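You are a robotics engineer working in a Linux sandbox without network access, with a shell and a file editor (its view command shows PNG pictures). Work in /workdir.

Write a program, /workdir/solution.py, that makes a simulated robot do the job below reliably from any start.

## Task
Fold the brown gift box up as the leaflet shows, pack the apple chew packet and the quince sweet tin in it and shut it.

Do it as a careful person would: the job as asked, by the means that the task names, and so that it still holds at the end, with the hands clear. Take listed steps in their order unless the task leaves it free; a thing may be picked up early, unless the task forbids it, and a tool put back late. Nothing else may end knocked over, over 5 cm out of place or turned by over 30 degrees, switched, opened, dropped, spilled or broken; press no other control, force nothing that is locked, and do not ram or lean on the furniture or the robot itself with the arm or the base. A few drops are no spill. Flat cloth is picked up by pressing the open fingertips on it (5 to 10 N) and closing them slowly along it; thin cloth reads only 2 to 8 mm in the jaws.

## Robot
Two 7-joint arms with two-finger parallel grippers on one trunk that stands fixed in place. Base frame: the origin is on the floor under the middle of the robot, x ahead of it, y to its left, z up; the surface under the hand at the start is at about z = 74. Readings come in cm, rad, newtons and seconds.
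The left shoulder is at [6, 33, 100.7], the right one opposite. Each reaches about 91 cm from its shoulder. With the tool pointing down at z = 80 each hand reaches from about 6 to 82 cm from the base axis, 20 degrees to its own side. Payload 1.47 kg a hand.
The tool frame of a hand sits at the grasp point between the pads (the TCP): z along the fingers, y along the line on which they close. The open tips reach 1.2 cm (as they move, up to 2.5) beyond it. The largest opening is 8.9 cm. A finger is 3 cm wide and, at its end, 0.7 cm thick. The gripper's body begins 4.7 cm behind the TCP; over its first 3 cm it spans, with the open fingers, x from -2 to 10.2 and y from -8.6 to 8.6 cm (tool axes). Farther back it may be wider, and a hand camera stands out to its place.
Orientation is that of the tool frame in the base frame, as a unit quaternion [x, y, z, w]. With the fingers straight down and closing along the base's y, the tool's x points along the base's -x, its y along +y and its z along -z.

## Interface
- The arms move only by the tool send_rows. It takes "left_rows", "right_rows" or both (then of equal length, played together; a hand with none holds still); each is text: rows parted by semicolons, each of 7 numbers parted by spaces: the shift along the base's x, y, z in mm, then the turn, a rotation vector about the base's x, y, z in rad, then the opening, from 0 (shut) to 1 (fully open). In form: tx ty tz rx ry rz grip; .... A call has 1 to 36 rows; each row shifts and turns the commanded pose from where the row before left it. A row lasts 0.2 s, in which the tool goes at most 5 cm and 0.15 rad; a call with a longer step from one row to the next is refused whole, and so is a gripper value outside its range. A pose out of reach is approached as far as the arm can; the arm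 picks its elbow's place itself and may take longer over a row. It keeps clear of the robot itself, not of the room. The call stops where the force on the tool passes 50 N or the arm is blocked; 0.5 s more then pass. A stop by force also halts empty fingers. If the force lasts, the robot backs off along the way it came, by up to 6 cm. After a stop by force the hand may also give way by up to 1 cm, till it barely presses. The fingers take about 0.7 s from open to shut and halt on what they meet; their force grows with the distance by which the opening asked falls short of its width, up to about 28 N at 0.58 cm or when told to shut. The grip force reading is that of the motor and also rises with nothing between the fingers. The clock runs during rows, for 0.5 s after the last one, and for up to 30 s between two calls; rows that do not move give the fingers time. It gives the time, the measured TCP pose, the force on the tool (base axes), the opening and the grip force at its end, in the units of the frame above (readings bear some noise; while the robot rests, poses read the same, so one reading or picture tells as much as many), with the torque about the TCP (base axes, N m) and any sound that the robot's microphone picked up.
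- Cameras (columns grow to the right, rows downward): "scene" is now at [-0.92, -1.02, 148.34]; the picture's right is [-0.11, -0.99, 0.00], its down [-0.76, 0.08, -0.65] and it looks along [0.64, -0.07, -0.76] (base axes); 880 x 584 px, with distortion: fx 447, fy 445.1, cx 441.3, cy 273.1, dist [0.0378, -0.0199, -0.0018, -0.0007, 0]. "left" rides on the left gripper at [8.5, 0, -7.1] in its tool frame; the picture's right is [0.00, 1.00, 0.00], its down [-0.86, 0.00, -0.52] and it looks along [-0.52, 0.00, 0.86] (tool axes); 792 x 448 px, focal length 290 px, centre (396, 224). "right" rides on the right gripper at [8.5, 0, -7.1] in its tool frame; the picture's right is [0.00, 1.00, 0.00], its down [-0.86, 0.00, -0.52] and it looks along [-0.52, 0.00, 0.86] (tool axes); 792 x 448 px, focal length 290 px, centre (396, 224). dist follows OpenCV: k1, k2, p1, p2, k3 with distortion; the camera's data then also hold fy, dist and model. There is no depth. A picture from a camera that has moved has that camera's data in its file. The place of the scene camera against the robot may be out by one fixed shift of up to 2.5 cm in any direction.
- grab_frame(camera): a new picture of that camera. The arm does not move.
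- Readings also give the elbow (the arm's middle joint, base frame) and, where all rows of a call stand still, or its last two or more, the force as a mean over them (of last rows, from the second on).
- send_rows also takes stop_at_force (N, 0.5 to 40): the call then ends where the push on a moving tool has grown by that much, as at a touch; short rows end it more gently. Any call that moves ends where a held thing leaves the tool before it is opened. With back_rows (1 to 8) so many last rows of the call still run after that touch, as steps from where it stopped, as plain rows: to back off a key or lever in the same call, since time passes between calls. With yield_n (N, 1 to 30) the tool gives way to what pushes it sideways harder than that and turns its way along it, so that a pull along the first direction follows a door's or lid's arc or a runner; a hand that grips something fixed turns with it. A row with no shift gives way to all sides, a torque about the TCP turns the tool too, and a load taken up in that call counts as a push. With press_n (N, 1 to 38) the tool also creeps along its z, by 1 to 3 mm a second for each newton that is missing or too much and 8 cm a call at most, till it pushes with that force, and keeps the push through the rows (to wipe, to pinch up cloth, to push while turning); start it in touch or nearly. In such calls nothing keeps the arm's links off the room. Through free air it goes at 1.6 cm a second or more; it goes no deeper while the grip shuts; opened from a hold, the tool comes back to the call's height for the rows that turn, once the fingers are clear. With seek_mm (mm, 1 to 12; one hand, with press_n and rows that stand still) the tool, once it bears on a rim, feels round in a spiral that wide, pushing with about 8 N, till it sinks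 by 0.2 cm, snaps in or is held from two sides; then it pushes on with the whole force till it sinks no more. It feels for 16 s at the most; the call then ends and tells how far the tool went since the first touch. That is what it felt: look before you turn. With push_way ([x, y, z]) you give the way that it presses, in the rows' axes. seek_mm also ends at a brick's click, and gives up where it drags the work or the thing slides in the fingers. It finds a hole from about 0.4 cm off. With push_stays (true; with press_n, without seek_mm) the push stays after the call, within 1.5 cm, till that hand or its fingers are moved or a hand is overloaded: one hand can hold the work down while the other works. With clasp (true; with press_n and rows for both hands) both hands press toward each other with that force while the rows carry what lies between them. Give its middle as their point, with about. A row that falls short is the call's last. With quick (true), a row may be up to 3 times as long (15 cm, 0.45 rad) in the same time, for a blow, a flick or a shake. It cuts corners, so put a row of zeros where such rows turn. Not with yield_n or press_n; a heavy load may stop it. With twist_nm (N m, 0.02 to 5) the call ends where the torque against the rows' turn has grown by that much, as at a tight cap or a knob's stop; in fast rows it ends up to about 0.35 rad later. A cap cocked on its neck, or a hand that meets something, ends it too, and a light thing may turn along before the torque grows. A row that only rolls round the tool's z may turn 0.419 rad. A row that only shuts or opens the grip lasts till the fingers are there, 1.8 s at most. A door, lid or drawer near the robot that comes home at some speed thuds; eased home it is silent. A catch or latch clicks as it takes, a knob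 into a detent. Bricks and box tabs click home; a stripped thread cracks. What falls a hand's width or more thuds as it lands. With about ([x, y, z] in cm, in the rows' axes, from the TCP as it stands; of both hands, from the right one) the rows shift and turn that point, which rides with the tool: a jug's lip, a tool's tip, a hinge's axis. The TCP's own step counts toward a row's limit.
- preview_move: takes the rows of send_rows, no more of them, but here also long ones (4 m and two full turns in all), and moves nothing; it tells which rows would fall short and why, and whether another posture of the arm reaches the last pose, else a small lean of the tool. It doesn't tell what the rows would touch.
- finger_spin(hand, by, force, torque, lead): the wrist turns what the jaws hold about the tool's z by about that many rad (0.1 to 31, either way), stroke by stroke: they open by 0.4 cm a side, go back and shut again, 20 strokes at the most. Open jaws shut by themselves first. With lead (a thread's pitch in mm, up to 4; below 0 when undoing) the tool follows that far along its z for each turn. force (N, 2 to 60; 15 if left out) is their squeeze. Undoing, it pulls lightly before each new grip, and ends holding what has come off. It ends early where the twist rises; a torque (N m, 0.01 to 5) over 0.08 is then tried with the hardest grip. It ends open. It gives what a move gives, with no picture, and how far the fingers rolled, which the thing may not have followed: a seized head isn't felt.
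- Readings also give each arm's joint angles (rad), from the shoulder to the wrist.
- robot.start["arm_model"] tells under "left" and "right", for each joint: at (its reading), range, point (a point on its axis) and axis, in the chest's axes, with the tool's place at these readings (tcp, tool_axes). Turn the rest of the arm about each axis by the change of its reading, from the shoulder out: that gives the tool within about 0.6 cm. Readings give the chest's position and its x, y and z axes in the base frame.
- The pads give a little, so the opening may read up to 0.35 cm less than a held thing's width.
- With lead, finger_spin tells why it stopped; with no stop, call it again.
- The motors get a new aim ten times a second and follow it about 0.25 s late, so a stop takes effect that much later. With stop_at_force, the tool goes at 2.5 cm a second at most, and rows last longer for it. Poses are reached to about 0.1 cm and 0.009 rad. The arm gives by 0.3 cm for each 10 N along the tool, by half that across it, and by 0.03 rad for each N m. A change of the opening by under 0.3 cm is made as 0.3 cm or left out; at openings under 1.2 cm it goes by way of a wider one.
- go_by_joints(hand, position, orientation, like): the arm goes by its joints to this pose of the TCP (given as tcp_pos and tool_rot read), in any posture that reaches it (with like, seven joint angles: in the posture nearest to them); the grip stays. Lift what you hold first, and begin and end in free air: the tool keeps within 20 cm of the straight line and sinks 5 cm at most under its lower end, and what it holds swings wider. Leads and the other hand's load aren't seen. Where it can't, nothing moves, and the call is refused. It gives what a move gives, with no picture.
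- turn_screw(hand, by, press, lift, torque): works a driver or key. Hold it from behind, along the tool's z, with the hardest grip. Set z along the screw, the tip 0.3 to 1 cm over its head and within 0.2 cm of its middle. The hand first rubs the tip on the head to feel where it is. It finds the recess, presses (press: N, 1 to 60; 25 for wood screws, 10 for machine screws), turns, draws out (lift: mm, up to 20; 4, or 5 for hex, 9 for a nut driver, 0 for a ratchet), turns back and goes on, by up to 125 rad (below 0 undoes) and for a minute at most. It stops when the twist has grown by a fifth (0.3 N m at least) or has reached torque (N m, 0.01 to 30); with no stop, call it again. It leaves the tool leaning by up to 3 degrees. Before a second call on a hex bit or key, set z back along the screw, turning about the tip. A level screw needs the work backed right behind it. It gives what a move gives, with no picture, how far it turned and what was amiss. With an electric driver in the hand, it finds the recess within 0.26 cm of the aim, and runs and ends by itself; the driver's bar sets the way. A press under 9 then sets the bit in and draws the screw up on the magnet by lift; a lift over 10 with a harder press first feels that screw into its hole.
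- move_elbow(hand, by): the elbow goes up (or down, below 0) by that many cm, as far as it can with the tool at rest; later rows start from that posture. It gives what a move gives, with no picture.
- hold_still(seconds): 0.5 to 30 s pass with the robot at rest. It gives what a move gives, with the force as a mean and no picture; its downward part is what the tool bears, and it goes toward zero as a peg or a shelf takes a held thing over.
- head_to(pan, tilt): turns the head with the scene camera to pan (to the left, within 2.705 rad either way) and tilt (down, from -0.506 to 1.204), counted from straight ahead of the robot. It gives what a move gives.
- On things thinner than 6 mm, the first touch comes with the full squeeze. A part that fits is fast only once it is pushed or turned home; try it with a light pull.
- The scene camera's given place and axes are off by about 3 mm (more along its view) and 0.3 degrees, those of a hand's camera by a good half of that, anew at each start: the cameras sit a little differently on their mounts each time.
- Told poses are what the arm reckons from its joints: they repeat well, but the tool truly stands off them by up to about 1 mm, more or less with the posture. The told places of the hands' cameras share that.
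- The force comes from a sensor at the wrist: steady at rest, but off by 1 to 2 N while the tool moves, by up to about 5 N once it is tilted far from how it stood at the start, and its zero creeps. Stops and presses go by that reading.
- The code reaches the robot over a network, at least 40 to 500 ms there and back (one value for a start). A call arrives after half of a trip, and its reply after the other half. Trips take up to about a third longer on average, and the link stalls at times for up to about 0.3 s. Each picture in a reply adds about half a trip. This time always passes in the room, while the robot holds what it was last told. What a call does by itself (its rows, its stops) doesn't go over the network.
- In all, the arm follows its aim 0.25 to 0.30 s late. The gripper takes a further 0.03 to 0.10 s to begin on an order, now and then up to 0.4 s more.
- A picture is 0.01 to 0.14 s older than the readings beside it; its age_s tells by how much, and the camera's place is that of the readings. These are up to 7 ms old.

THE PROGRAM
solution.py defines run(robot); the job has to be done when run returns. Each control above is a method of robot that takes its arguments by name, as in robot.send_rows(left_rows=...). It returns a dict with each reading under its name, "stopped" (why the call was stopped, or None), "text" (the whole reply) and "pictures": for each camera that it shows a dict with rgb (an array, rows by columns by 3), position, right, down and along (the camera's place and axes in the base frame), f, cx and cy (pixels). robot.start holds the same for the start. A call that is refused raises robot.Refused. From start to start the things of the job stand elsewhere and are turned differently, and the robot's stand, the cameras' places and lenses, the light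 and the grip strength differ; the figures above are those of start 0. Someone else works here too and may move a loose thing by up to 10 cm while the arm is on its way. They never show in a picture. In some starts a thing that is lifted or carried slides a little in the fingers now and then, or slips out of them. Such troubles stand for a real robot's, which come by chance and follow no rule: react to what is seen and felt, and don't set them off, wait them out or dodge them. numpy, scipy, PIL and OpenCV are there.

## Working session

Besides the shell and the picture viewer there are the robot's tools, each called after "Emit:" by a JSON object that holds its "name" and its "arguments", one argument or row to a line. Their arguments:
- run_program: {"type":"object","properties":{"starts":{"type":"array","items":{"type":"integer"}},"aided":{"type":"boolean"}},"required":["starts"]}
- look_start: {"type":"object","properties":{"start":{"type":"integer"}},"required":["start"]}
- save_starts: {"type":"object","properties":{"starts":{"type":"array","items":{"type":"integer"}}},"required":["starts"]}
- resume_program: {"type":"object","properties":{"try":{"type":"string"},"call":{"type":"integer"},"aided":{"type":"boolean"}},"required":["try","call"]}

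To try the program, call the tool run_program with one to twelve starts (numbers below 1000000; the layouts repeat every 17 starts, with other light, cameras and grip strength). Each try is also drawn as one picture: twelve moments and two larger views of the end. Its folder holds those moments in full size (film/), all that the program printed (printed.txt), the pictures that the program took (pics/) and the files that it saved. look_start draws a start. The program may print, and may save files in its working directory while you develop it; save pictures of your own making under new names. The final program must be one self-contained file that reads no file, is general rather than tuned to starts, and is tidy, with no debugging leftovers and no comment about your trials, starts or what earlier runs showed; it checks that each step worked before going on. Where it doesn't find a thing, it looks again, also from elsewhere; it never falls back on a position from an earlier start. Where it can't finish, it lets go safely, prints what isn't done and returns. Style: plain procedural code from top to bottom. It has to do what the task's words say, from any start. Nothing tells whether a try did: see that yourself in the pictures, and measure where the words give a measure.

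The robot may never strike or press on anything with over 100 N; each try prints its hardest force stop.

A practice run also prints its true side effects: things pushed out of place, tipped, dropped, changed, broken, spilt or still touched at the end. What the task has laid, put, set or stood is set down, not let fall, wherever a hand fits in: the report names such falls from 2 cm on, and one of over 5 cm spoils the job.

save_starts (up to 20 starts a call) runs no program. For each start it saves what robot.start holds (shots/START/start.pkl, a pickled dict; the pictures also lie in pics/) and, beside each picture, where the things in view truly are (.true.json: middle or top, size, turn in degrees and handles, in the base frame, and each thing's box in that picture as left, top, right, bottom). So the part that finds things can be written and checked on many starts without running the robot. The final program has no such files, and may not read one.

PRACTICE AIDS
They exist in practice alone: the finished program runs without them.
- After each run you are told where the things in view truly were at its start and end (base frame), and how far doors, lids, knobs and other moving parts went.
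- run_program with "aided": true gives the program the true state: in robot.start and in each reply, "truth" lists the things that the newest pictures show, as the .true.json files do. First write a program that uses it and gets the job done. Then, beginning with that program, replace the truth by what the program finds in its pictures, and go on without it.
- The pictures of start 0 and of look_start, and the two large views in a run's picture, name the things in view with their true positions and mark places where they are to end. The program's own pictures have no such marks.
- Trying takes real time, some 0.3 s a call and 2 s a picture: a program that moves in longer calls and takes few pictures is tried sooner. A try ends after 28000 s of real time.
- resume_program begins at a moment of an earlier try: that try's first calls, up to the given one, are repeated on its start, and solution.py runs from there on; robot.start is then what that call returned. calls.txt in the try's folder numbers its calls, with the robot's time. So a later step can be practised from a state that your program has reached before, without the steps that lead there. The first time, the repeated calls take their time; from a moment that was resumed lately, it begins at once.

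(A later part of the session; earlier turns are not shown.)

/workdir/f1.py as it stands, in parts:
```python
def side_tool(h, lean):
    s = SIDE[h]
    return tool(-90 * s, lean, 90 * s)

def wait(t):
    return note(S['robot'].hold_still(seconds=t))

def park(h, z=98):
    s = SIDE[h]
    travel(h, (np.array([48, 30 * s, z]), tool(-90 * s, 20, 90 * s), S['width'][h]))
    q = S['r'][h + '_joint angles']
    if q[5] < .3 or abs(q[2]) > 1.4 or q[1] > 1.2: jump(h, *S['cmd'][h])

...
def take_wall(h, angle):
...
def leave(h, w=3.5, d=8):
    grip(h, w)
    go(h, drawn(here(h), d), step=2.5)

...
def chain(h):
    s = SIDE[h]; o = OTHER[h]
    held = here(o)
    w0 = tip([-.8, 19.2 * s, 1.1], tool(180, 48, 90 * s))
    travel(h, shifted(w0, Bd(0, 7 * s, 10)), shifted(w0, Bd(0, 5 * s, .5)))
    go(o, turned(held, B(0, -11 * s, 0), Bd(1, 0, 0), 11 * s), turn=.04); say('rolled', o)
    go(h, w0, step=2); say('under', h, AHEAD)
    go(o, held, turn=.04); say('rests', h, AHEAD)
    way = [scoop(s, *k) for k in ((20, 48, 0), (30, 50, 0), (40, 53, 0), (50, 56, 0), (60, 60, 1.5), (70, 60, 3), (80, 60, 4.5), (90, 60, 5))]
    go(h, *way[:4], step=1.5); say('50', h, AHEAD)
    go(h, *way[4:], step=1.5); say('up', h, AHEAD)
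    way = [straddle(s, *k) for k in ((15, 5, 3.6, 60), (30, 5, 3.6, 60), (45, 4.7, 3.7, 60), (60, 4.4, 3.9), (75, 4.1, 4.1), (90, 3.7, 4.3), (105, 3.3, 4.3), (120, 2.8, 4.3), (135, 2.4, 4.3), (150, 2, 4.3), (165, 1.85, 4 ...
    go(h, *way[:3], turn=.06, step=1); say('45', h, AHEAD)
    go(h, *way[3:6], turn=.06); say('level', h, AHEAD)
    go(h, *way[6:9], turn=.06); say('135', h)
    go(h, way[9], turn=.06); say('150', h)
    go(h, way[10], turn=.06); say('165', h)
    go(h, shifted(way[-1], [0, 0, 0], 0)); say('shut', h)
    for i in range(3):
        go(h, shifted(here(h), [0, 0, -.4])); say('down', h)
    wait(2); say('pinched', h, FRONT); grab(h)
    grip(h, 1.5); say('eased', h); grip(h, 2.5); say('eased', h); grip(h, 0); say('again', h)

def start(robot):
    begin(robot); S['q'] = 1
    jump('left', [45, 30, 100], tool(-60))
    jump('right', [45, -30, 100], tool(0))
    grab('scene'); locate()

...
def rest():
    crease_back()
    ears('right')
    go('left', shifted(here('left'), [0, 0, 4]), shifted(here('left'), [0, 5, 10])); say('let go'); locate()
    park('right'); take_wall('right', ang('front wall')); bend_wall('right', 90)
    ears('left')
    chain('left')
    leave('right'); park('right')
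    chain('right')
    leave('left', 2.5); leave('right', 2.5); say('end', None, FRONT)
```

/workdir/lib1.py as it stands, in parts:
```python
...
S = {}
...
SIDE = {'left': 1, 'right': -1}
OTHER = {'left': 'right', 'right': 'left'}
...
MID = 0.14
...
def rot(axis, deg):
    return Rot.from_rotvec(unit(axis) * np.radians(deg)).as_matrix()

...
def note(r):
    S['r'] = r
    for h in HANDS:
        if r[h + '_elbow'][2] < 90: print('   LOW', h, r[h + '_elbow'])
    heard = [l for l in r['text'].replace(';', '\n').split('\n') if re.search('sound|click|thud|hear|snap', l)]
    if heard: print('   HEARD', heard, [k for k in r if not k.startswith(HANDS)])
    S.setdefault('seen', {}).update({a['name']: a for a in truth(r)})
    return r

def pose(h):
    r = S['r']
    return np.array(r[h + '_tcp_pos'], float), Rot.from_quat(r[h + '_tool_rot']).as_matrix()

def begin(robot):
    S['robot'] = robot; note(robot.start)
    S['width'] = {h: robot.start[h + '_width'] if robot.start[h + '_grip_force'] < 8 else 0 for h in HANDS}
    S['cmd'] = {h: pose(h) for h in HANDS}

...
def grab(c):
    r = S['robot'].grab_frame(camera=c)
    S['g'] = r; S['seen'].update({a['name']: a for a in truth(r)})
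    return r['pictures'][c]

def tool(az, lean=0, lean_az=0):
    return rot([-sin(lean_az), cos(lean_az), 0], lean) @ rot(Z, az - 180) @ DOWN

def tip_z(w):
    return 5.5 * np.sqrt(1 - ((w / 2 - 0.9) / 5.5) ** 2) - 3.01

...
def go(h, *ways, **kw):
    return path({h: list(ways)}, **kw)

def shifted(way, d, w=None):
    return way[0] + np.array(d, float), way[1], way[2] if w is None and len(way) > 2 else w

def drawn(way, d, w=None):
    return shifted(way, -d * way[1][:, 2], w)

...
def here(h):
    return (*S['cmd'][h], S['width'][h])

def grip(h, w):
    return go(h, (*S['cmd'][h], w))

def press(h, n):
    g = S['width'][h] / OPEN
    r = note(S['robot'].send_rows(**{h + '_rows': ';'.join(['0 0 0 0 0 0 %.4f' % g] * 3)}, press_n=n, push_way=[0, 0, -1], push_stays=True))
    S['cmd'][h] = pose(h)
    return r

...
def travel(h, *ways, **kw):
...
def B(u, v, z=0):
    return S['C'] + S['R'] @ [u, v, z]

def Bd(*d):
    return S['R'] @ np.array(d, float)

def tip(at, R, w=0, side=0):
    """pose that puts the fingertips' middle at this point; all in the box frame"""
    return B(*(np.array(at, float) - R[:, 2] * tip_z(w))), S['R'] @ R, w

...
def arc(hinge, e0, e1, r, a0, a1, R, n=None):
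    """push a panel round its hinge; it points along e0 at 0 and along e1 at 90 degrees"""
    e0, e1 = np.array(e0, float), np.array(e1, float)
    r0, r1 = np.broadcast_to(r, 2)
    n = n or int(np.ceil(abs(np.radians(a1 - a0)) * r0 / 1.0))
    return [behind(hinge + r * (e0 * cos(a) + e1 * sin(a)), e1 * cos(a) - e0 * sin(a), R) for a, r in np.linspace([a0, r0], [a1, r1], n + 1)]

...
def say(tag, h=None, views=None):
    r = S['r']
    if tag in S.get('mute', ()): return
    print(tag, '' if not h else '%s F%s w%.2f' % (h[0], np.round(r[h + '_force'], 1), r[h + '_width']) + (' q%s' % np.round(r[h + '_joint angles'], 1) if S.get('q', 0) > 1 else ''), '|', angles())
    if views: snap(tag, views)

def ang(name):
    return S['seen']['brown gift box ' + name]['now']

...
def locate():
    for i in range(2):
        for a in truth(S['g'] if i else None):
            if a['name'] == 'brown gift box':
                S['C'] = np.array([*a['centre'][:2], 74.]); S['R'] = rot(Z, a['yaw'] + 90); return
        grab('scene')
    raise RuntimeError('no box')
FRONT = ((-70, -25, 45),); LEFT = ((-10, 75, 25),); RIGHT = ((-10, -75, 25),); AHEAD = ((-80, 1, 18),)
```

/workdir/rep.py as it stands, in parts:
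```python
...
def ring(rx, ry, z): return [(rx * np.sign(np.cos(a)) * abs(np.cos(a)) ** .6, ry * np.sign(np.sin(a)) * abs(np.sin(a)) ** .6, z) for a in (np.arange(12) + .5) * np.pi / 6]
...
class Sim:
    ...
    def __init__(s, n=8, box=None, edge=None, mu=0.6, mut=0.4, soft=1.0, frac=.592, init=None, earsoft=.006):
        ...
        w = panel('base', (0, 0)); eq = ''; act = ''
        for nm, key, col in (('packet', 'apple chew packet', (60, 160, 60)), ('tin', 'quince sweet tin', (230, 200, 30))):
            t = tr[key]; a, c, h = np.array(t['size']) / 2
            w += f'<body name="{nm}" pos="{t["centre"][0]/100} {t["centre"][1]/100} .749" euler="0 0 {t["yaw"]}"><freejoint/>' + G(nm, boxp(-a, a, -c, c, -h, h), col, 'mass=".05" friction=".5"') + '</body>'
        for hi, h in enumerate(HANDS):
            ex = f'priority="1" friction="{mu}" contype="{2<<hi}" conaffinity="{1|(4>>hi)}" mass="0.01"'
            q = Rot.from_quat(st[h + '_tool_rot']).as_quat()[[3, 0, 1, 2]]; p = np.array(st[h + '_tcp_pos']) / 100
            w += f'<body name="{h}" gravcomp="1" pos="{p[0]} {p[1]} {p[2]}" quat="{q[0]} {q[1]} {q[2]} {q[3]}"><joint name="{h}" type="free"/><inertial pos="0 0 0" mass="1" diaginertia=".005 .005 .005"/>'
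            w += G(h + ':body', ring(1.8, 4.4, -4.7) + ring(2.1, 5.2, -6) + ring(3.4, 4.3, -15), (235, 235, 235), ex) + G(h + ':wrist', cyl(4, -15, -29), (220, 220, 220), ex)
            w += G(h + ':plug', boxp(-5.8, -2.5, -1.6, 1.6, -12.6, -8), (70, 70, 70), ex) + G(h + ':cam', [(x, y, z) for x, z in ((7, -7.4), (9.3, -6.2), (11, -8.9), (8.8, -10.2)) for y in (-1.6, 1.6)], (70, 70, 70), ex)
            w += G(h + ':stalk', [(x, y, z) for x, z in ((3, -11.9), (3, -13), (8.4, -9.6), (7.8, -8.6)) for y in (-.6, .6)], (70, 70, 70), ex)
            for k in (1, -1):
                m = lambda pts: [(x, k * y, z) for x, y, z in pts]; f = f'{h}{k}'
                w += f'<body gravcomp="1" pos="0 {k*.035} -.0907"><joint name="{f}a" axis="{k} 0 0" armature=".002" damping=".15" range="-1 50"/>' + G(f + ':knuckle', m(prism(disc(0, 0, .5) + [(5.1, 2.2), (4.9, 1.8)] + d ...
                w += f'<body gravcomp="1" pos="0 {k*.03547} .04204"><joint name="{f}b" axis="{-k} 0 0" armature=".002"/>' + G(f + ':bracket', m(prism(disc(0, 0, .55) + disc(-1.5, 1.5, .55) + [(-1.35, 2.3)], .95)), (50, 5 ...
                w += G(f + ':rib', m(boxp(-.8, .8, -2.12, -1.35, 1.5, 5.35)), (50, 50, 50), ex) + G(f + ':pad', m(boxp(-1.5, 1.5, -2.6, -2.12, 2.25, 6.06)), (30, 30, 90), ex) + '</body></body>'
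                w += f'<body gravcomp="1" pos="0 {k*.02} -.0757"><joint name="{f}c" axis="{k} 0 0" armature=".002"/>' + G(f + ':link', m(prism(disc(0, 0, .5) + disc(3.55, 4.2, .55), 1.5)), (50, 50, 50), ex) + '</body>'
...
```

Emit:
{"name": "resume_program", "arguments": {
  "try": "021_start0",
  "call": 95,
  "aided": true
}}

```text
start 0: the program ran to its end; ended at 281 s after 39 calls; force stops 0; side effects: gift box left side is still touched; gift box left inner is still touched; gift box front is still touched; picture: runs/022_start0/film.png
truly, at the start (base frame, cm): brown gift box middle [57.8, -0.6, 74.1], turned -97.0 degrees; apple chew packet middle [67.4, -41.9, 74.9], turned -60.0 degrees; brown gift box inside top [58.2, -0.7, 74.3], turned -97.0 degrees; quince sweet tin middle [64.9, 32.1, 74.9], turned -80.0 degrees; brown gift box right front ear middle [48.3, -10.4, 74.1], turned to -0.0 degrees (shut 90.0, open 0.0); brown gift box right inner wall middle [55.6, -19.1, 74.1], turned to 0.0 degrees (shut 90.0, open 0.0); brown gift box right wall top middle [56.0, -15.8, 74.1], turned to 0.0 degrees (shut 90.0, open 0.0); brown gift box right outer wall middle [56.4, -12.4, 74.1], turned to -0.0 degrees (shut 90.0, open 0.0); brown gift box front wall middle [49.5, 0.4, 74.1], turned to 0.0 degrees (shut 90.0, open 0.0); brown gift box right back ear middle [64.8, -12.4, 74.1], turned to 0.0 degrees (shut 90.0, open 0.0); brown gift box back wall middle [66.2, -1.6, 74.1], turned to -0.0 degrees (shut 90.0, open 0.0); brown gift box right lid wing middle [73.3, -12.5, 74.1], turned to 0.0 degrees (shut 90.0, open 0.0); brown gift box left front ear middle [50.9, 11.2, 74.1], turned to -0.0 degrees (shut 90.0, open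 0.0); brown gift box left outer wall middle [59.3, 11.2, 74.1], turned to -0.0 degrees (shut 90.0, open 0.0); brown gift box lid middle [74.5, -2.6, 74.1], turned to -0.0 degrees (shut 90.0, open 0.0); brown gift box left back ear middle [67.4, 9.2, 74.1], turned to 0.0 degrees (shut 90.0, open 0.0)
truly, at the end (base frame, cm): brown gift box middle [51.8, 0.1, 79.0], turned -91.0 degrees; apple chew packet middle [67.4, -41.9, 74.9], turned -60.0 degrees; brown gift box inside top [52.1, 0.1, 78.8], turned -91.0 degrees; quince sweet tin middle [64.9, 32.1, 74.9], turned -80.0 degrees; brown gift box left front ear middle [52.2, 8.6, 83.8], turned to 89.9 degrees (shut 90.0, open 0.0); brown gift box left wall top middle [56.7, 8.5, 83.0], turned to 59.0 degrees (shut 90.0, open 0.0); brown gift box left inner wall middle [54.5, 8.2, 81.2], turned to 120.5 degrees (shut 90.0, open 0.0); brown gift box left outer wall middle [54.2, 8.8, 80.9], turned to 90.4 degrees (shut 90.0, open 0.0); brown gift box left back ear middle [56.6, 8.5, 78.3], turned to 89.9 degrees (shut 90.0, open 0.0); brown gift box front wall middle [50.3, 0.1, 85.5], turned to 80.2 degrees (shut 90.0, open 0.0); brown gift box right lid wing middle [64.8, -10.0, 80.9], turned to 10.8 degrees (shut 90.0, open 0.0); brown gift box left lid wing middle [65.2, 9.8, 80.4], turned to 0.1 degrees (shut 90.0, open 0.0); brown gift box back wall middle [57.9, 0.0, 76.4], turned to 80.4 degrees (shut 90.0, open 0.0); brown gift box lid middle [65.1, -0.1, 80.5], turned to -0.1 degrees (shut 90.0, open 0.0); brown gift box right inner wall middle [51.7, -18.5, 79.3], turned to 0.8 degrees (shut 90.0, open 0.0); brown gift box right wall top middle [51.7, -15.2, 79.2], turned to 1.0 degrees (shut 90.0,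 open 0.0)
truly, parts that move: brown gift box right front ear turns from 90 (shut) to 0 (open) degrees: -0 at the start, -0 to 139.2 on the way, 80.5 at the end; brown gift box right inner wall turns from 90 (shut) to 0 (open) degrees: 0 at the start, 0 to 1.1 on the way, 0.8 at the end; brown gift box right wall top turns from 90 (shut) to 0 (open) degrees: 0 at the start, 0 to 1.7 on the way, 1 at the end; brown gift box right outer wall turns from 90 (shut) to 0 (open) degrees: -0 at the start, -0 to 8.1 on the way, 0 at the end; brown gift box front wall turns from 90 (shut) to 0 (open) degrees: 0 at the start, 0 to 127.8 on the way, 80.2 at the end; brown gift box right back ear turns from 90 (shut) to 0 (open) degrees: 0 at the start, -17.2 to 142.1 on the way, 82.7 at the end; brown gift box back wall turns from 90 (shut) to 0 (open) degrees: -0 at the start, -0 to 143.9 on the way, 80.4 at the end; brown gift box right lid wing turns from 90 (shut) to 0 (open) degrees: 0 at the start, 0 to 18.7 on the way, 10.8 at the end
3.9,-0.2,-1 Lin=111 Lout=90 Ltop=69 Lfe=90 Lbe=90 FW=89 BW=82
down l F[-6.   7.3 24.3] w0.92 | 53.9,-0.2,-1 Lin=111 Lout=90 Ltop=69 Lfe=90 Lbe=90 FW=89 BW=82
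down l F[-8.   8.9 29.3] w0.92 | 53.9,-0.2,-1 Lin=111 Lout=90 Ltop=69 Lfe=90 Lbe=90 FW=89 BW=82
down l F[-9.7 10.9 35.3] w0.92 | 54.0,-0.2,-1 Lin=110 Lout=90 Ltop=70 Lfe=90 Lbe=90 FW=89 BW=82
held l F[-8.5  9.9 34.3] w0.92 | 54.0,-0.2,-1 Lin=109 Lout=90 Ltop=71 Lfe=90 Lbe=90 FW=89 BW=82
eased l F[-0.2 -1.6 -0.7] w1.55 | 53.9,0.0,-1 Lin=110 Ltop=64 Lout=90 Lfe=90 Lbe=89 FW=89 BW=82
again l F[ 0.1 -0.5  0.4] w0.92 | 53.9,0.0,-1 Lin=115 Ltop=65 Lout=90 Lfe=90 Lbe=90 FW=89 BW=82
upright r F[ 0.8 -0.3 -0.7] w0.00 | 53.8,-0.1,-2 Lin=114 Ltop=65 Lout=90 Lfe=90 Lbe=90 FW=88 BW=90 lid=4
again l F[-1.7  0.   0.3] w0.96 | 53.8,-0.1,-2 Ltop=63 Lin=117 Lout=90 Lfe=90 Lbe=90 FW=81 BW=90
down l F[-1.8  1.2  5.3] w0.96 | 53.8,-0.1,-2 Lin=117 Ltop=63 Lout=90 Lfe=90 Lbe=90 FW=81 BW=90
down l F[-3.3  2.9 10.9] w0.96 | 53.8,-0.1,-2 Lin=117 Ltop=63 Lout=90 Lfe=90 Lbe=90 FW=81 BW=91
down l F[-6.   5.4 17.5] w0.96 | 53.8,-0.2,-2 Lin=117 Ltop=63 Lout=90 Lfe=90 Lbe=90 FW=81 BW=91
down l F[-6.8  6.  23.8] w0.96 | 53.8,-0.2,-2 Lin=117 Ltop=63 Lout=90 Lfe=90 Lbe=90 FW=81 BW=91
down l F[-7.9  7.1 27.5] w0.96 | 53.8,-0.2,-2 Lin=116 Ltop=64 Lout=90 Lfe=90 Lbe=90 FW=81 BW=91
down l F[-7.8  7.2 28.5] w0.96 | 53.8,-0.2,-2 Lin=116 Lout=90 Ltop=64 Lfe=90 Lbe=90 FW=81 BW=91
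down l F[-7.   7.1 29.1] w0.96 | 53.8,-0.2,-2 Lin=115 Lout=90 Ltop=65 Lfe=90 Lbe=90 FW=81 BW=91
held l F[-5.9  6.2 27.7] w0.96 | 53.9,-0.2,-2 Lin=113 Lout=90 Ltop=67 Lfe=90 Lbe=90 FW=81 BW=91
eased l F[-0.5 -0.2 -0.3] w1.55 | 53.5,0.3,-2 t2 Lin=110 Lout=90 Ltop=62 Lfe=89 Lbe=90 FW=81 BW=91
again l F[-0.9 -0.1  0.4] w0.92 | 53.6,0.0,-2 Lin=116 Lout=90 Ltop=63 Lfe=90 Lbe=90 FW=81 BW=91
open l F[-0.1 -0.6  0.1] w2.57 | 53.7,0.7,-1 Lin=102 Lout=89 Ltop=57 Lfe=89 Lbe=89 FW=81 BW=87
clock: 274.2
left_tcp_pos: [53.17, 8.47, 79.04]
left_tool_rot: [0.01, 1.0, 0.002, 0.002]
left_force: [-0.1, -0.6, 0.1]
left_mean force: [-0.15, -0.53, 0.05]
left_moment: [0.08, -0.02, 0.02]
left_width
press l F[-0.6  0.4  7.4] w0.92 | 51.8,-0.1,-1 t51 Lfe=90 Ltop=59 Lin=121 Lout=90 Lbe=90 FW=80 BW=80
press l F[-3.   3.2 16.5] w0.92 | 51.8,-0.1,-1 t51 Lfe=90 Ltop=59 Lin=121 Lout=90 Lbe=90 FW=80 BW=80
press l F[-7.3  8.2 31. ] w0.92 | 51.9,-0.2,-1 t51 Lfe=90 Ltop=59 Lin=121 Lout=90 Lbe=90 FW=80 BW=80
end l F[-0.3 -0.7  0.2] w0.92 | 51.8,0.1,-1 t51 Lfe=90 Ltop=59 Lin=120 Lout=90 Lbe=90 FW=80 BW=80
```

```bash
cd /workdir; cat > x2.py <<'E'
S['hide'] = 'right|wing'
def palm(s, z, w, lean=38):
    R = tool(180, lean, 180)
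    return B(*(np.array([-3, (8.98 - w / 2) * s, z]) - R @ [1.8, 0, -4.7])), S['R'] @ R, w

def run(robot):
    begin(robot); grab('scene'); locate(); S['width'] = {'left': 2.05, 'right': 0}
    h = 'left'
    go(h, palm(1, 7.6, 2), turn=.08, step=1); say('leaned', h)
    r = go(h, palm(1, 5.8, 2), step=.15, stop_at_force=5); say('touch', h); print(r['stopped'], S['R'].T @ (pose(h)[0] - palm(1, 6.38, 2)[0]))
    press(h, 12); say('press', h)
    w = here(h)
    go(h, shifted(w, Bd(0, .5, 0), 0), shifted(w, Bd(0, .5, 0), 0), press_n=12, push_way=[0, 0, -1]); say('shut', h)
    for n in (20, 30, 38):
        press(h, n); say('press', h); print(S['R'].T @ (pose(h)[0] - palm(1, 6.38, 1)[0]))
    wait(3); say('held', h); grab(h); grab('scene')
    leave('right'); park('right')
    R = side_tool('right', 60)
    way = arc([5.41, -9.6, MID], X, Z, 11, 68, 100, R, 3)
    travel('right', shifted(way[0], [0, -8, 2])); go('right', *way); say('upright', 'right')
    press(h, 38); wait(2); say('press', h)
    go('right', way[0], shifted(way[0], [0, -8, 2]))
    go(h, shifted(here(h), [0, 0, .6], 2.5)); say('open', h)
    go(h, drawn(here(h), 8)); say('end', h)
E
cat lib1.py f1.py x2.py > solution.py
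```

```text
(no output)
```

Emit:
{"name": "resume_program", "arguments": {
  "try": "021_start0",
  "call": 95,
  "aided": true
}}

```text
start 0: the program ran to its end; ended at 267 s after 21 calls; force stops 0; side effects: none; picture: runs/023_start0/film.png
truly, at the start (base frame, cm): brown gift box middle [57.8, -0.6, 74.1], turned -97.0 degrees; apple chew packet middle [67.4, -41.9, 74.9], turned -60.0 degrees; brown gift box inside top [58.2, -0.7, 74.3], turned -97.0 degrees; quince sweet tin middle [64.9, 32.1, 74.9], turned -80.0 degrees; brown gift box right front ear middle [48.3, -10.4, 74.1], turned to -0.0 degrees (shut 90.0, open 0.0); brown gift box right inner wall middle [55.6, -19.1, 74.1], turned to 0.0 degrees (shut 90.0, open 0.0); brown gift box right wall top middle [56.0, -15.8, 74.1], turned to 0.0 degrees (shut 90.0, open 0.0); brown gift box right outer wall middle [56.4, -12.4, 74.1], turned to -0.0 degrees (shut 90.0, open 0.0); brown gift box front wall middle [49.5, 0.4, 74.1], turned to 0.0 degrees (shut 90.0, open 0.0); brown gift box right back ear middle [64.8, -12.4, 74.1], turned to 0.0 degrees (shut 90.0, open 0.0); brown gift box back wall middle [66.2, -1.6, 74.1], turned to -0.0 degrees (shut 90.0, open 0.0); brown gift box right lid wing middle [73.3, -12.5, 74.1], turned to 0.0 degrees (shut 90.0, open 0.0); brown gift box left front ear middle [50.9, 11.2, 74.1], turned to -0.0 degrees (shut 90.0, open 0.0); brown gift box left outer wall middle [59.3, 11.2, 74.1], turned to -0.0 degrees (shut 90.0, open 0.0); brown gift box lid middle [74.5, -2.6, 74.1], turned to -0.0 degrees (shut 90.0, open 0.0); brown gift box left back ear middle [67.4, 9.2, 74.1], turned to 0.0 degrees (shut 90.0, open 0.0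)
truly, at the end (base frame, cm): brown gift box middle [53.2, 0.2, 74.2], turned -87.0 degrees; apple chew packet middle [67.4, -41.9, 74.9], turned -60.0 degrees; brown gift box inside top [53.6, 0.2, 74.3], turned -87.0 degrees; quince sweet tin middle [64.9, 32.1, 74.9], turned -80.0 degrees; brown gift box left wall top middle [52.8, 8.7, 80.3], turned to 86.2 degrees (shut 90.0, open 0.0); brown gift box left front ear middle [49.7, 8.5, 77.1], turned to 89.5 degrees (shut 90.0, open 0.0); brown gift box left inner wall middle [52.8, 8.3, 77.3], turned to 93.2 degrees (shut 90.0, open 0.0); brown gift box left outer wall middle [52.8, 9.0, 77.2], turned to 89.6 degrees (shut 90.0, open 0.0); brown gift box left lid wing middle [57.9, 10.3, 85.5], turned to 0.2 degrees (shut 90.0, open 0.0); brown gift box front wall middle [47.7, -0.1, 77.2], turned to 88.3 degrees (shut 90.0, open 0.0); brown gift box lid middle [58.4, 0.4, 85.5], turned to 0.3 degrees (shut 90.0, open 0.0); brown gift box right lid wing middle [58.4, -9.5, 85.5], turned to 10.9 degrees (shut 90.0, open 0.0); brown gift box back wall middle [58.6, 0.4, 77.2], turned to 91.0 degrees (shut 90.0, open 0.0); brown gift box tuck flap middle [58.2, 0.4, 93.4], turned to -0.0 degrees (shut 90.0, open 0.0); brown gift box right inner wall middle [54.1, -18.4, 74.2], turned to 0.9 degrees (shut 90.0, open 0.0); brown gift box right back ear middle [56.6, -8.5, 77.0], turned to 82.8 degrees (shut 90.0, open 0.0)
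truly, parts that move: brown gift box right front ear turns from 90 (shut) to 0 (open) degrees: -0 at the start, -0 to 80.6 on the way, 80.6 at the end; brown gift box right inner wall turns from 90 (shut) to 0 (open) degrees: 0 at the start, 0 to 1.1 on the way, 0.9 at the end; brown gift box right wall top turns from 90 (shut) to 0 (open) degrees: 0 at the start, 0 to 1.3 on the way, 0.9 at the end; brown gift box right outer wall turns from 90 (shut) to 0 (open) degrees: -0 at the start, -0 to 0.7 on the way, 0.7 at the end; brown gift box front wall turns from 90 (shut) to 0 (open) degrees: 0 at the start, 0 to 89.5 on the way, 88.3 at the end; brown gift box right back ear turns from 90 (shut) to 0 (open) degrees: 0 at the start, 0 to 82.8 on the way, 82.8 at the end; brown gift box back wall turns from 90 (shut) to 0 (open) degrees: -0 at the start, -0 to 91.3 on the way, 91 at the end; brown gift box right lid wing turns from 90 (shut) to 0 (open) degrees: 0 at the start, 0 to 21.9 on the way, 10.9 at the end
leaned l F[-1.7  1.3  0.9] w2.01 | 54.0,-0.1,-2 Lin=104 Ltop=62 Lout=89 Lfe=89 FW=88 BW=80
touch l F[-0.8  1.1  0.5] w2.01 | 54.0,-0.1,-2 Lin=104 Ltop=62 Lout=89 Lfe=89 FW=89 BW=80
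stopped in row 4 (left hand): the force on the tool changed by as much as was asked; the commanded pose now lies on the row's line, as far along as the tool got [-0.06  0.03  1.08]
press l F[-3.1  2.9 11.3] w2.05 | 54.0,-0.2,-2 Lin=103 Lout=90 Ltop=64 Lfe=90 FW=89 BW=80
shut l F[ 0.4  1.1 10.1] w0.99 | 54.0,-0.2,-2 Lin=113 Lout=90 Ltop=66 Lfe=90 FW=89 BW=80
press l F[-4.2  6.3 21.3] w0.96 | 54.0,-0.2,-2 Lin=116 Lout=90 Ltop=64 Lfe=90 FW=89 BW=81
[ 0.03 -0.11  0.84]
press l F[-4.7  7.6 31.5] w0.96 | 54.1,-0.3,-2 Lin=116 Lout=90 Ltop=64 Lfe=90 FW=89 BW=81
[ 0.05 -0.13  0.84]
press l F[-7.5  9.7 38.6] w0.96 | 54.1,-0.3,-2 Lin=114 Lout=90 Ltop=65 Lfe=90 FW=89 BW=81
[ 0.08 -0.19  0.84]
held l F[-4.7  7.8 36.7] w0.96 | 54.1,-0.4,-2 Lin=109 Lout=90 Ltop=71 Lfe=90 FW=89 BW=82
   HEARD ['heard: click, click'] ['stopped', 'text', 'clock', 'chest position', 'chest axes', 'head pan, tilt', 'heard', 'truth', 'pictures']
upright r F[ 1.9 -0.4 -1.3] w0.00 | 54.1,-0.4,-2 Lin=100 Lout=90 Ltop=80 Lfe=90 BW=91 FW=88 lid=9
press l F[-2.6  4.8 35.8] w0.96 | 54.1,-0.5,-3 Lin=97 Lout=90 Ltop=84 Lfe=90 BW=91 FW=88 lid=8
open l F[ 0.8 -0.2 24.3] w2.44 | 54.2,-0.5,-2 Lin=93 Lout=90 Ltop=87 Lfe=90 BW=91 FW=88
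end l F[0.3 0.5 0.6] w2.44 | 53.2,0.2,3 Ltop=86 Lfe=90 Lin=93 Lout=90 FW=88 BW=91
```

```bash
cd /workdir
python - <<'E'
s=open('f1.py').read()
a=s.index("    go(h, shifted(way[-1], [0, 0, 0], 0)); say('shut', h)"); b=s.index("def start(robot)")
s=s[:a]+'''    go(h, palm(s, 7.7, 2), turn=.08, step=1); say('leaned', h)
    S['clicks'] = 0
    press(h, 12)
    w = shifted(here(h), Bd(0, .5 * s, 0), 0)
    go(h, w, w, press_n=12, push_way=[0, 0, -1]); S['cmd'][h] = pose(h); say('shut', h)
    for n in (25, 38):
        if S['clicks'] < 2: press(h, n); say('press', h)
    if S['clicks'] < 2: wait(1.5); say('press', h)

def palm(s, z, w):
    R = tool(180, 38, 180)
    return B(*(np.array([-3, (8.98 - w / 2) * s, z]) - R @ [1.8, 0, -4.7])), S['R'] @ R, w

def upright(h):
    s = SIDE[h]
    way = arc([5.41, 9.6 * s, MID], X, Z, 11, 68, 99, side_tool(h, 60), 3)
    travel(h, shifted(way[0], [0, 8 * s, 2])); go(h, *way); say('upright', h)
    if S['clicks'] < 2: press(OTHER[h], 38); wait(2)
    go(h, way[0], shifted(way[0], [0, 8 * s, 2]))

def ease(h):
    s = SIDE[h]
    grip(h, 2); w = palm(s, 8.2, 2); go(h, shifted(w, Bd(0, .5 * s, 0)), step=.6)

LID = np.array([5.41, 0, 6.25])
def lean(a):
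    return rot(Y, -a)

def flap_jaws(L, F, w):
    return tip(LID + lean(L) @ [0, -3.6, 10.51] + lean(L + F) @ [0, 0, 2.1], lean(L + F) @ side_tool('right', 30), w)

def flap():
    h = 'right'; w = flap_jaws(0, 0, 5)
    travel(h, drawn(w, 8)); go(h, w, step=2); say('round', h)
    grip(h, 0); say('flap', h, RIGHT)
    way = [flap_jaws(-52 * t, 135 * t, 0) for t in np.linspace(0, 1, 16)]
    go(h, *way[:6]); say('flap', h)
    go(h, *way[6:11]); say('flap', h)
    go(h, *way[11:]); wait(5); say('flap', h, RIGHT)
    go(h, *way[:8:-1]); leave(h, 3.5, 7); say('flap done', h)

def wing(h):
    s = SIDE[h]; T = lean(ang('lid')); R = T @ side_tool(h, 60)
    way = arc(LID + T @ [0, 7.71 * s, 4.6], Y * s, T @ -X, (4.2, 3.8), -25, 162, R, 16)
    travel(h, shifted(way[0], Bd(0, 7 * s, 2)))
    go(h, way[0], *way[:6], step=2); say('wing', h)
    go(h, *way[6:], step=2); wait(5); say('wing', h, FRONT)
    go(h, *way[-2:-8:-1], shifted(way[-7], Bd(0, 3 * s, 0)), shifted(way[-7], Bd(0, 12 * s, 2)), step=2); say('wing done', h)

def pack(h, name, width, floor):
    s = SIDE[h]
    grab('scene'); t = S['seen'][name]
    c = np.array([*t['centre'][:2], 74]); az = t['yaw']
    az = (az + 55 * s + 90) % 180 - 90 - 55 * s
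    local = lean(10) @ side_tool(h, 0)
    R = rot(Z, az + 90 * s) @ local
    at = lambda w: c + [0, 0, 1.0] - R[:, 2] * tip_z(w)
    travel(h, (at(8.4) + [0, 0, 10], R, 8.4))
    go(h, (at(8.4) + [0, 0, 2], R, 8.4), (at(width), R, 8.4), step=2)
    go(h, (at(width), R, width + .6), (at(width), R, width + .6)); grip(h, width - .15); say('gripped', h); print(S['r'][h + '_grip_force'])
    go(h, shifted(here(h), [0, 0, 3]), shifted(here(h), [0, 0, 12]), step=2.5)
    put = lambda u, z: (tip([u, 0, z + 1], local, width)[0], S['R'] @ local, width - .15)
    travel(h, shifted(put(-1, 10.5), [0, 14 * s, 2]), put(-1, 10.5))
    go(h, put(.6, 6.5), put(.6, floor + .5), step=1.5); say('in', h, RIGHT)
    grip(h, width + .7); say('put', h)
    go(h, shifted(here(h), [0, 0, 5]), shifted(here(h), [-2, 0, 9]), step=2)
    park(h)

def clamp(L, F, d=3.2):
    """one fingertip on the lid, the other on the tuck flap"""
    ridge = LID + lean(L) @ [0, -2, 10.51]
    a = ridge + lean(L) @ [MID + .25, 0, -4]; b = ridge + lean(L + F) @ [MID + .25, 0, d]
    return tip((a + b) / 2, lean(np.degrees(np.arctan2(a[2] - b[2], a[0] - b[0]))) @ side_tool('right', 20), np.linalg.norm(a - b))

def shut():
    locate()
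    b = tip([-1, 8.9, 6.4 + 1.07], side_tool('left', 45), 6)
    travel('left', shifted(b, [0, 3, 5]), shifted(b, [0, 0, .4]))
    press('left', 15); say('pressed', 'left')
    h = 'right'; R = side_tool(h, 60)
    way = arc(LID + [0, -5, 0], Z, -X, 7.5, ang('lid') - 15, 74, R)
    travel(h, shifted(way[0], [0, -10, 3]))
    go(h, *way[:10], step=2); say('lid', h, FRONT)
    go(h, *way[10:], step=2); wait(5); say('lid', h, FRONT)
    go(h, *way[-2:-7:-1], shifted(way[-6], [0, -8, 5]), step=2); say('lid free', h, FRONT)
    way = [clamp(*k) for k in ((42, 70), (46, 85), (50, 100), (54, 116), (58, 118), (62, 116), (66, 113))]
    travel(h, drawn(way[0], 6, 7))
    go(h, shifted(way[0], [0, 0, 0], 7), *way[:4], step=1.5); say('clamp', h, RIGHT)
    go(h, *way[4:], step=1.5); say('tucked', h, RIGHT)
    R = lean(15) @ side_tool(h, 20)
    way = [tip(LID + lean(L) @ [MID + .45, -2, r] - lean(15) @ [w / 2, 0, 0], R, w) for L, r, w in ((68, 6.7, 6), (72, 7, 6.5), (77, 7.5, 7), (82, 8, 7), (86, 8.3, 7))]
    go(h, *way, step=1); say('down', h, RIGHT)
    for n in (4, 10):
        press(h, n); say('home', h, FRONT)
    wait(5)
    go(h, shifted(here(h), [0, 0, 2]), shifted(here(h), [0, 0, 8]), step=1); say('off', h)
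    go('left', shifted(here('left'), [0, 0, 3]), shifted(here('left'), [0, 8, 10]))

'''+s[b:]
a=s.index("    chain('left')\n")
s=s[:a]+'''    chain('left')
    walls()

def walls():
    leave('right'); park('right')
    if S['clicks'] < 2: upright('right')
    ease('left'); grip('left', 0); locate()
    chain('right')
    ease('right'); go('right', drawn(here('right'), 9)); park('right'); locate()
    lid()

def lid():
    flap()
    wing('right')
    park('right'); take_wall('right', 89)
    grip('left', 2.5); go('left', drawn(here('left'), 9)); park('left')
    wing('left'); park('left')
    leave('right'); park('right'); locate()
    pack('right', 'apple chew packet', 5.4, .28); locate()
    pack('left', 'quince sweet tin', 5.6, 2.08)
    shut(); say('end', None, FRONT)
'''
open('f1.py','w').write(s)
s=open('lib1.py').read()
a=s.index("    heard = ["); b=s.index("    S.setdefault('seen'")
s=s[:a]+"""    if r.get('heard'): print('   HEARD', r['heard']); S['clicks'] = S.get('clicks', 0) + str(r['heard']).count('click')
"""+s[b:]
open('lib1.py','w').write(s)
s=open('rep.py').read()
s=s.replace("ring(1.8, 4.4, -4.7)","ring(2.3, 4.4, -4.35)")
open('rep.py','w').write(s)
E
cat > x1.py <<'E'
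S['mute'] = 'dragged under forked front tilted rests round ear 27 free rolled 50 up 45 back pressed eased pinched over 120 level 135 150 165 leaned'.split() + ['ear 27', 'front done', 'let go']
S['hide'] = 'ear|outer|inner'
E
cat lib1.py f1.py x1.py > solution.py; timeout 550 python rep.py 0 earsoft=.004 > tmp/o.txt 2>&1;  cut -c1-200 tmp/o.txt | grep -v -E "jump|seat| off " | head -70
```

```text
  [rep] call 45 HITS left link1>table left link2>table left link3>table
  [rep] call 50 HITS right-1:bracket>right lid wing right-1:link>right lid wing
shut l F[-1.9  0.7 11.7] w0.94 | 53.7,0.2,-2 FW=90 BW=86 Ltop=94 Rwing=5
press l F[ 1.1  0.5 24.3] w0.93 | 53.7,0.2,-2 FW=90 BW=86 Ltop=94 Rwing=5
  [rep] call 97 HITS left:body>left wall top
press l F[ 2.1  0.6 37.3] w0.93 | 53.7,0.2,-2 FW=90 BW=86 Ltop=94 Rwing=5
press l F[-0.   0.3 37.8] w0.93 | 53.7,0.2,-2 FW=90 BW=86 Ltop=93 Rwing=5
  [rep] call 99 HITS left:body>left wall top
  [rep] call 100 HITS left:body>left wall top
  [rep] call 101 HITS left:body>left wall top
  [rep] call 102 HITS left:body>left wall top
  [rep] call 103 HITS left:body>left wall top right-1:bracket>right lid wing
upright r F[ 1.9 -0.9 -0.1] w-0.18 | 53.6,0.2,-2 FW=85 BW=91 lid=8 Ltop=93 Rwing=13
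  [rep] call 104 HITS left:body>left wall top
  [rep] call 106 HITS left:body>left wall top
  [rep] call 107 HITS left:body>left wall top
  [rep] call 108 HITS left:body>left wall top
  [rep] call 109 HITS left:body>left wall top
  [rep] call 110 HITS left:body>left wall top
  [rep] call 111 HITS left:body>left wall top
  [rep] call 112 HITS left:body>left wall top
  [rep] call 113 HITS left:body>left wall top
  [rep] call 114 HITS left:body>left wall top
  [rep] call 115 HITS left:body>left wall top
  [rep] call 116 HITS left:body>left wall top
  [rep] call 117 HITS left:body>left wall top
  [rep] call 118 HITS left:body>left wall top
  [rep] call 119 HITS left:body>left wall top
  [rep] call 120 HITS left:body>left wall top
  [rep] call 121 HITS left:body>left wall top
  [rep] call 122 HITS left:body>left wall top
  [rep] call 123 HITS left:body>left wall top
shut r F[-4.6 -2.1 11.6] w0.95 | 54.5,0.2,1 FW=85 BW=86 Ltop=93 Rwing=5 Rtop=92
  [rep] call 124 HITS left:body>left wall top
press r F[-0.7 -2.9 24.3] w0.95 | 54.5,0.2,1 FW=85 BW=86 Ltop=93 Rwing=5 Rtop=94
  [rep] call 125 HITS left:body>left wall top right:body>right wall top
press r F[ 1.2 -2.7 37.3] w0.94 | 54.5,0.2,1 FW=85 BW=86 Ltop=93 Rwing=5 Rtop=94
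press r F[ 0.1 -2.  37.9] w0.94 | 54.5,0.2,0 FW=85 BW=86 Ltop=93 Rwing=5 Rtop=93
  [rep] call 127 HITS left:body>left wall top right:body>right wall top
  [rep] call 128 HITS left:body>left wall top right:body>right wall top
  [rep] call 129 HITS left:body>left wall top right:body>right wall top
  [rep] call 130 HITS left:body>left wall top
  [rep] call 132 HITS left:body>left wall top
  [rep] call 133 HITS left:body>left wall top
  [rep] call 134 HITS left:body>left wall top
flap r F[ 0.2 -0.  -0.1] w0.27 | 54.2,0.2,-1 FW=85 BW=88 Ltop=93 Rwing=5 Rtop=92
  [rep] call 135 HITS left:body>left wall top
flap r F[-2.1  2.7  2.8] w0.27 | 54.3,0.2,-1 FW=85 BW=84 lid=-6 flap=40 Ltop=93 Rwing=5 Rtop=92
  [rep] call 136 HITS left:body>left wall top
flap r F[ 4.1  2.3 15.1] w0.26 | 54.3,0.2,-1 FW=84 BW=84 lid=-23 flap=85 Ltop=91 Rwing=5 Rtop=91
  [rep] call 137 HITS left:body>left wall top
flap r F[ 4.6 -1.3 11.3] w0.26 | 54.0,0.3,-2 FW=84 BW=83 lid=-43 flap=133 Ltop=90 Rwing=5 Rtop=90
  [rep] call 139 HITS left:body>left wall top
  [rep] call 140 HITS left:body>left wall top
  [rep] call 141 HITS left:body>left wall top
flap done r F[-0.3 -0.1  0. ] w3.51 | 54.2,0.2,-1 FW=84 BW=84 flap=68 Ltop=90 Rwing=5 Rtop=90
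  [rep] call 142 HITS left:body>left wall top
  [rep] call 143 HITS left:body>left wall top
wing r F[ 1.3 -0.5  0.1] w-0.18 | 54.1,0.2,-1 FW=84 BW=91 lid=7 flap=74 Ltop=93 Rwing=16 Rtop=90
  [rep] call 144 HITS left:body>left wall top left:plug>tuck flap
wing r F[-0.8 -1.4  0.2] w-0.18 | 54.2,0.3,-0 FW=84 BW=84 lid=-4 flap=75 Ltop=92 Rwing=141 Rtop=91
  [rep] call 146 HITS left:body>left wall top
wing done r F[-0. -0.  0.] w-0.17 | 54.1,0.2,-1 FW=84 BW=84 flap=76 Ltop=92 Rwing=86 Rtop=91
  [rep] call 147 HITS left:body>left wall top
  [rep] call 148 HITS left:body>left wall top
  [rep] call 149 HITS left:body>left wall top
  [rep] call 150 HITS left:body>left wall top
  [rep] call 151 HITS left:body>left wall top
  [rep] call 152 HITS left:body>left wall top
  [rep] call 153 HITS left:body>left wall top
```

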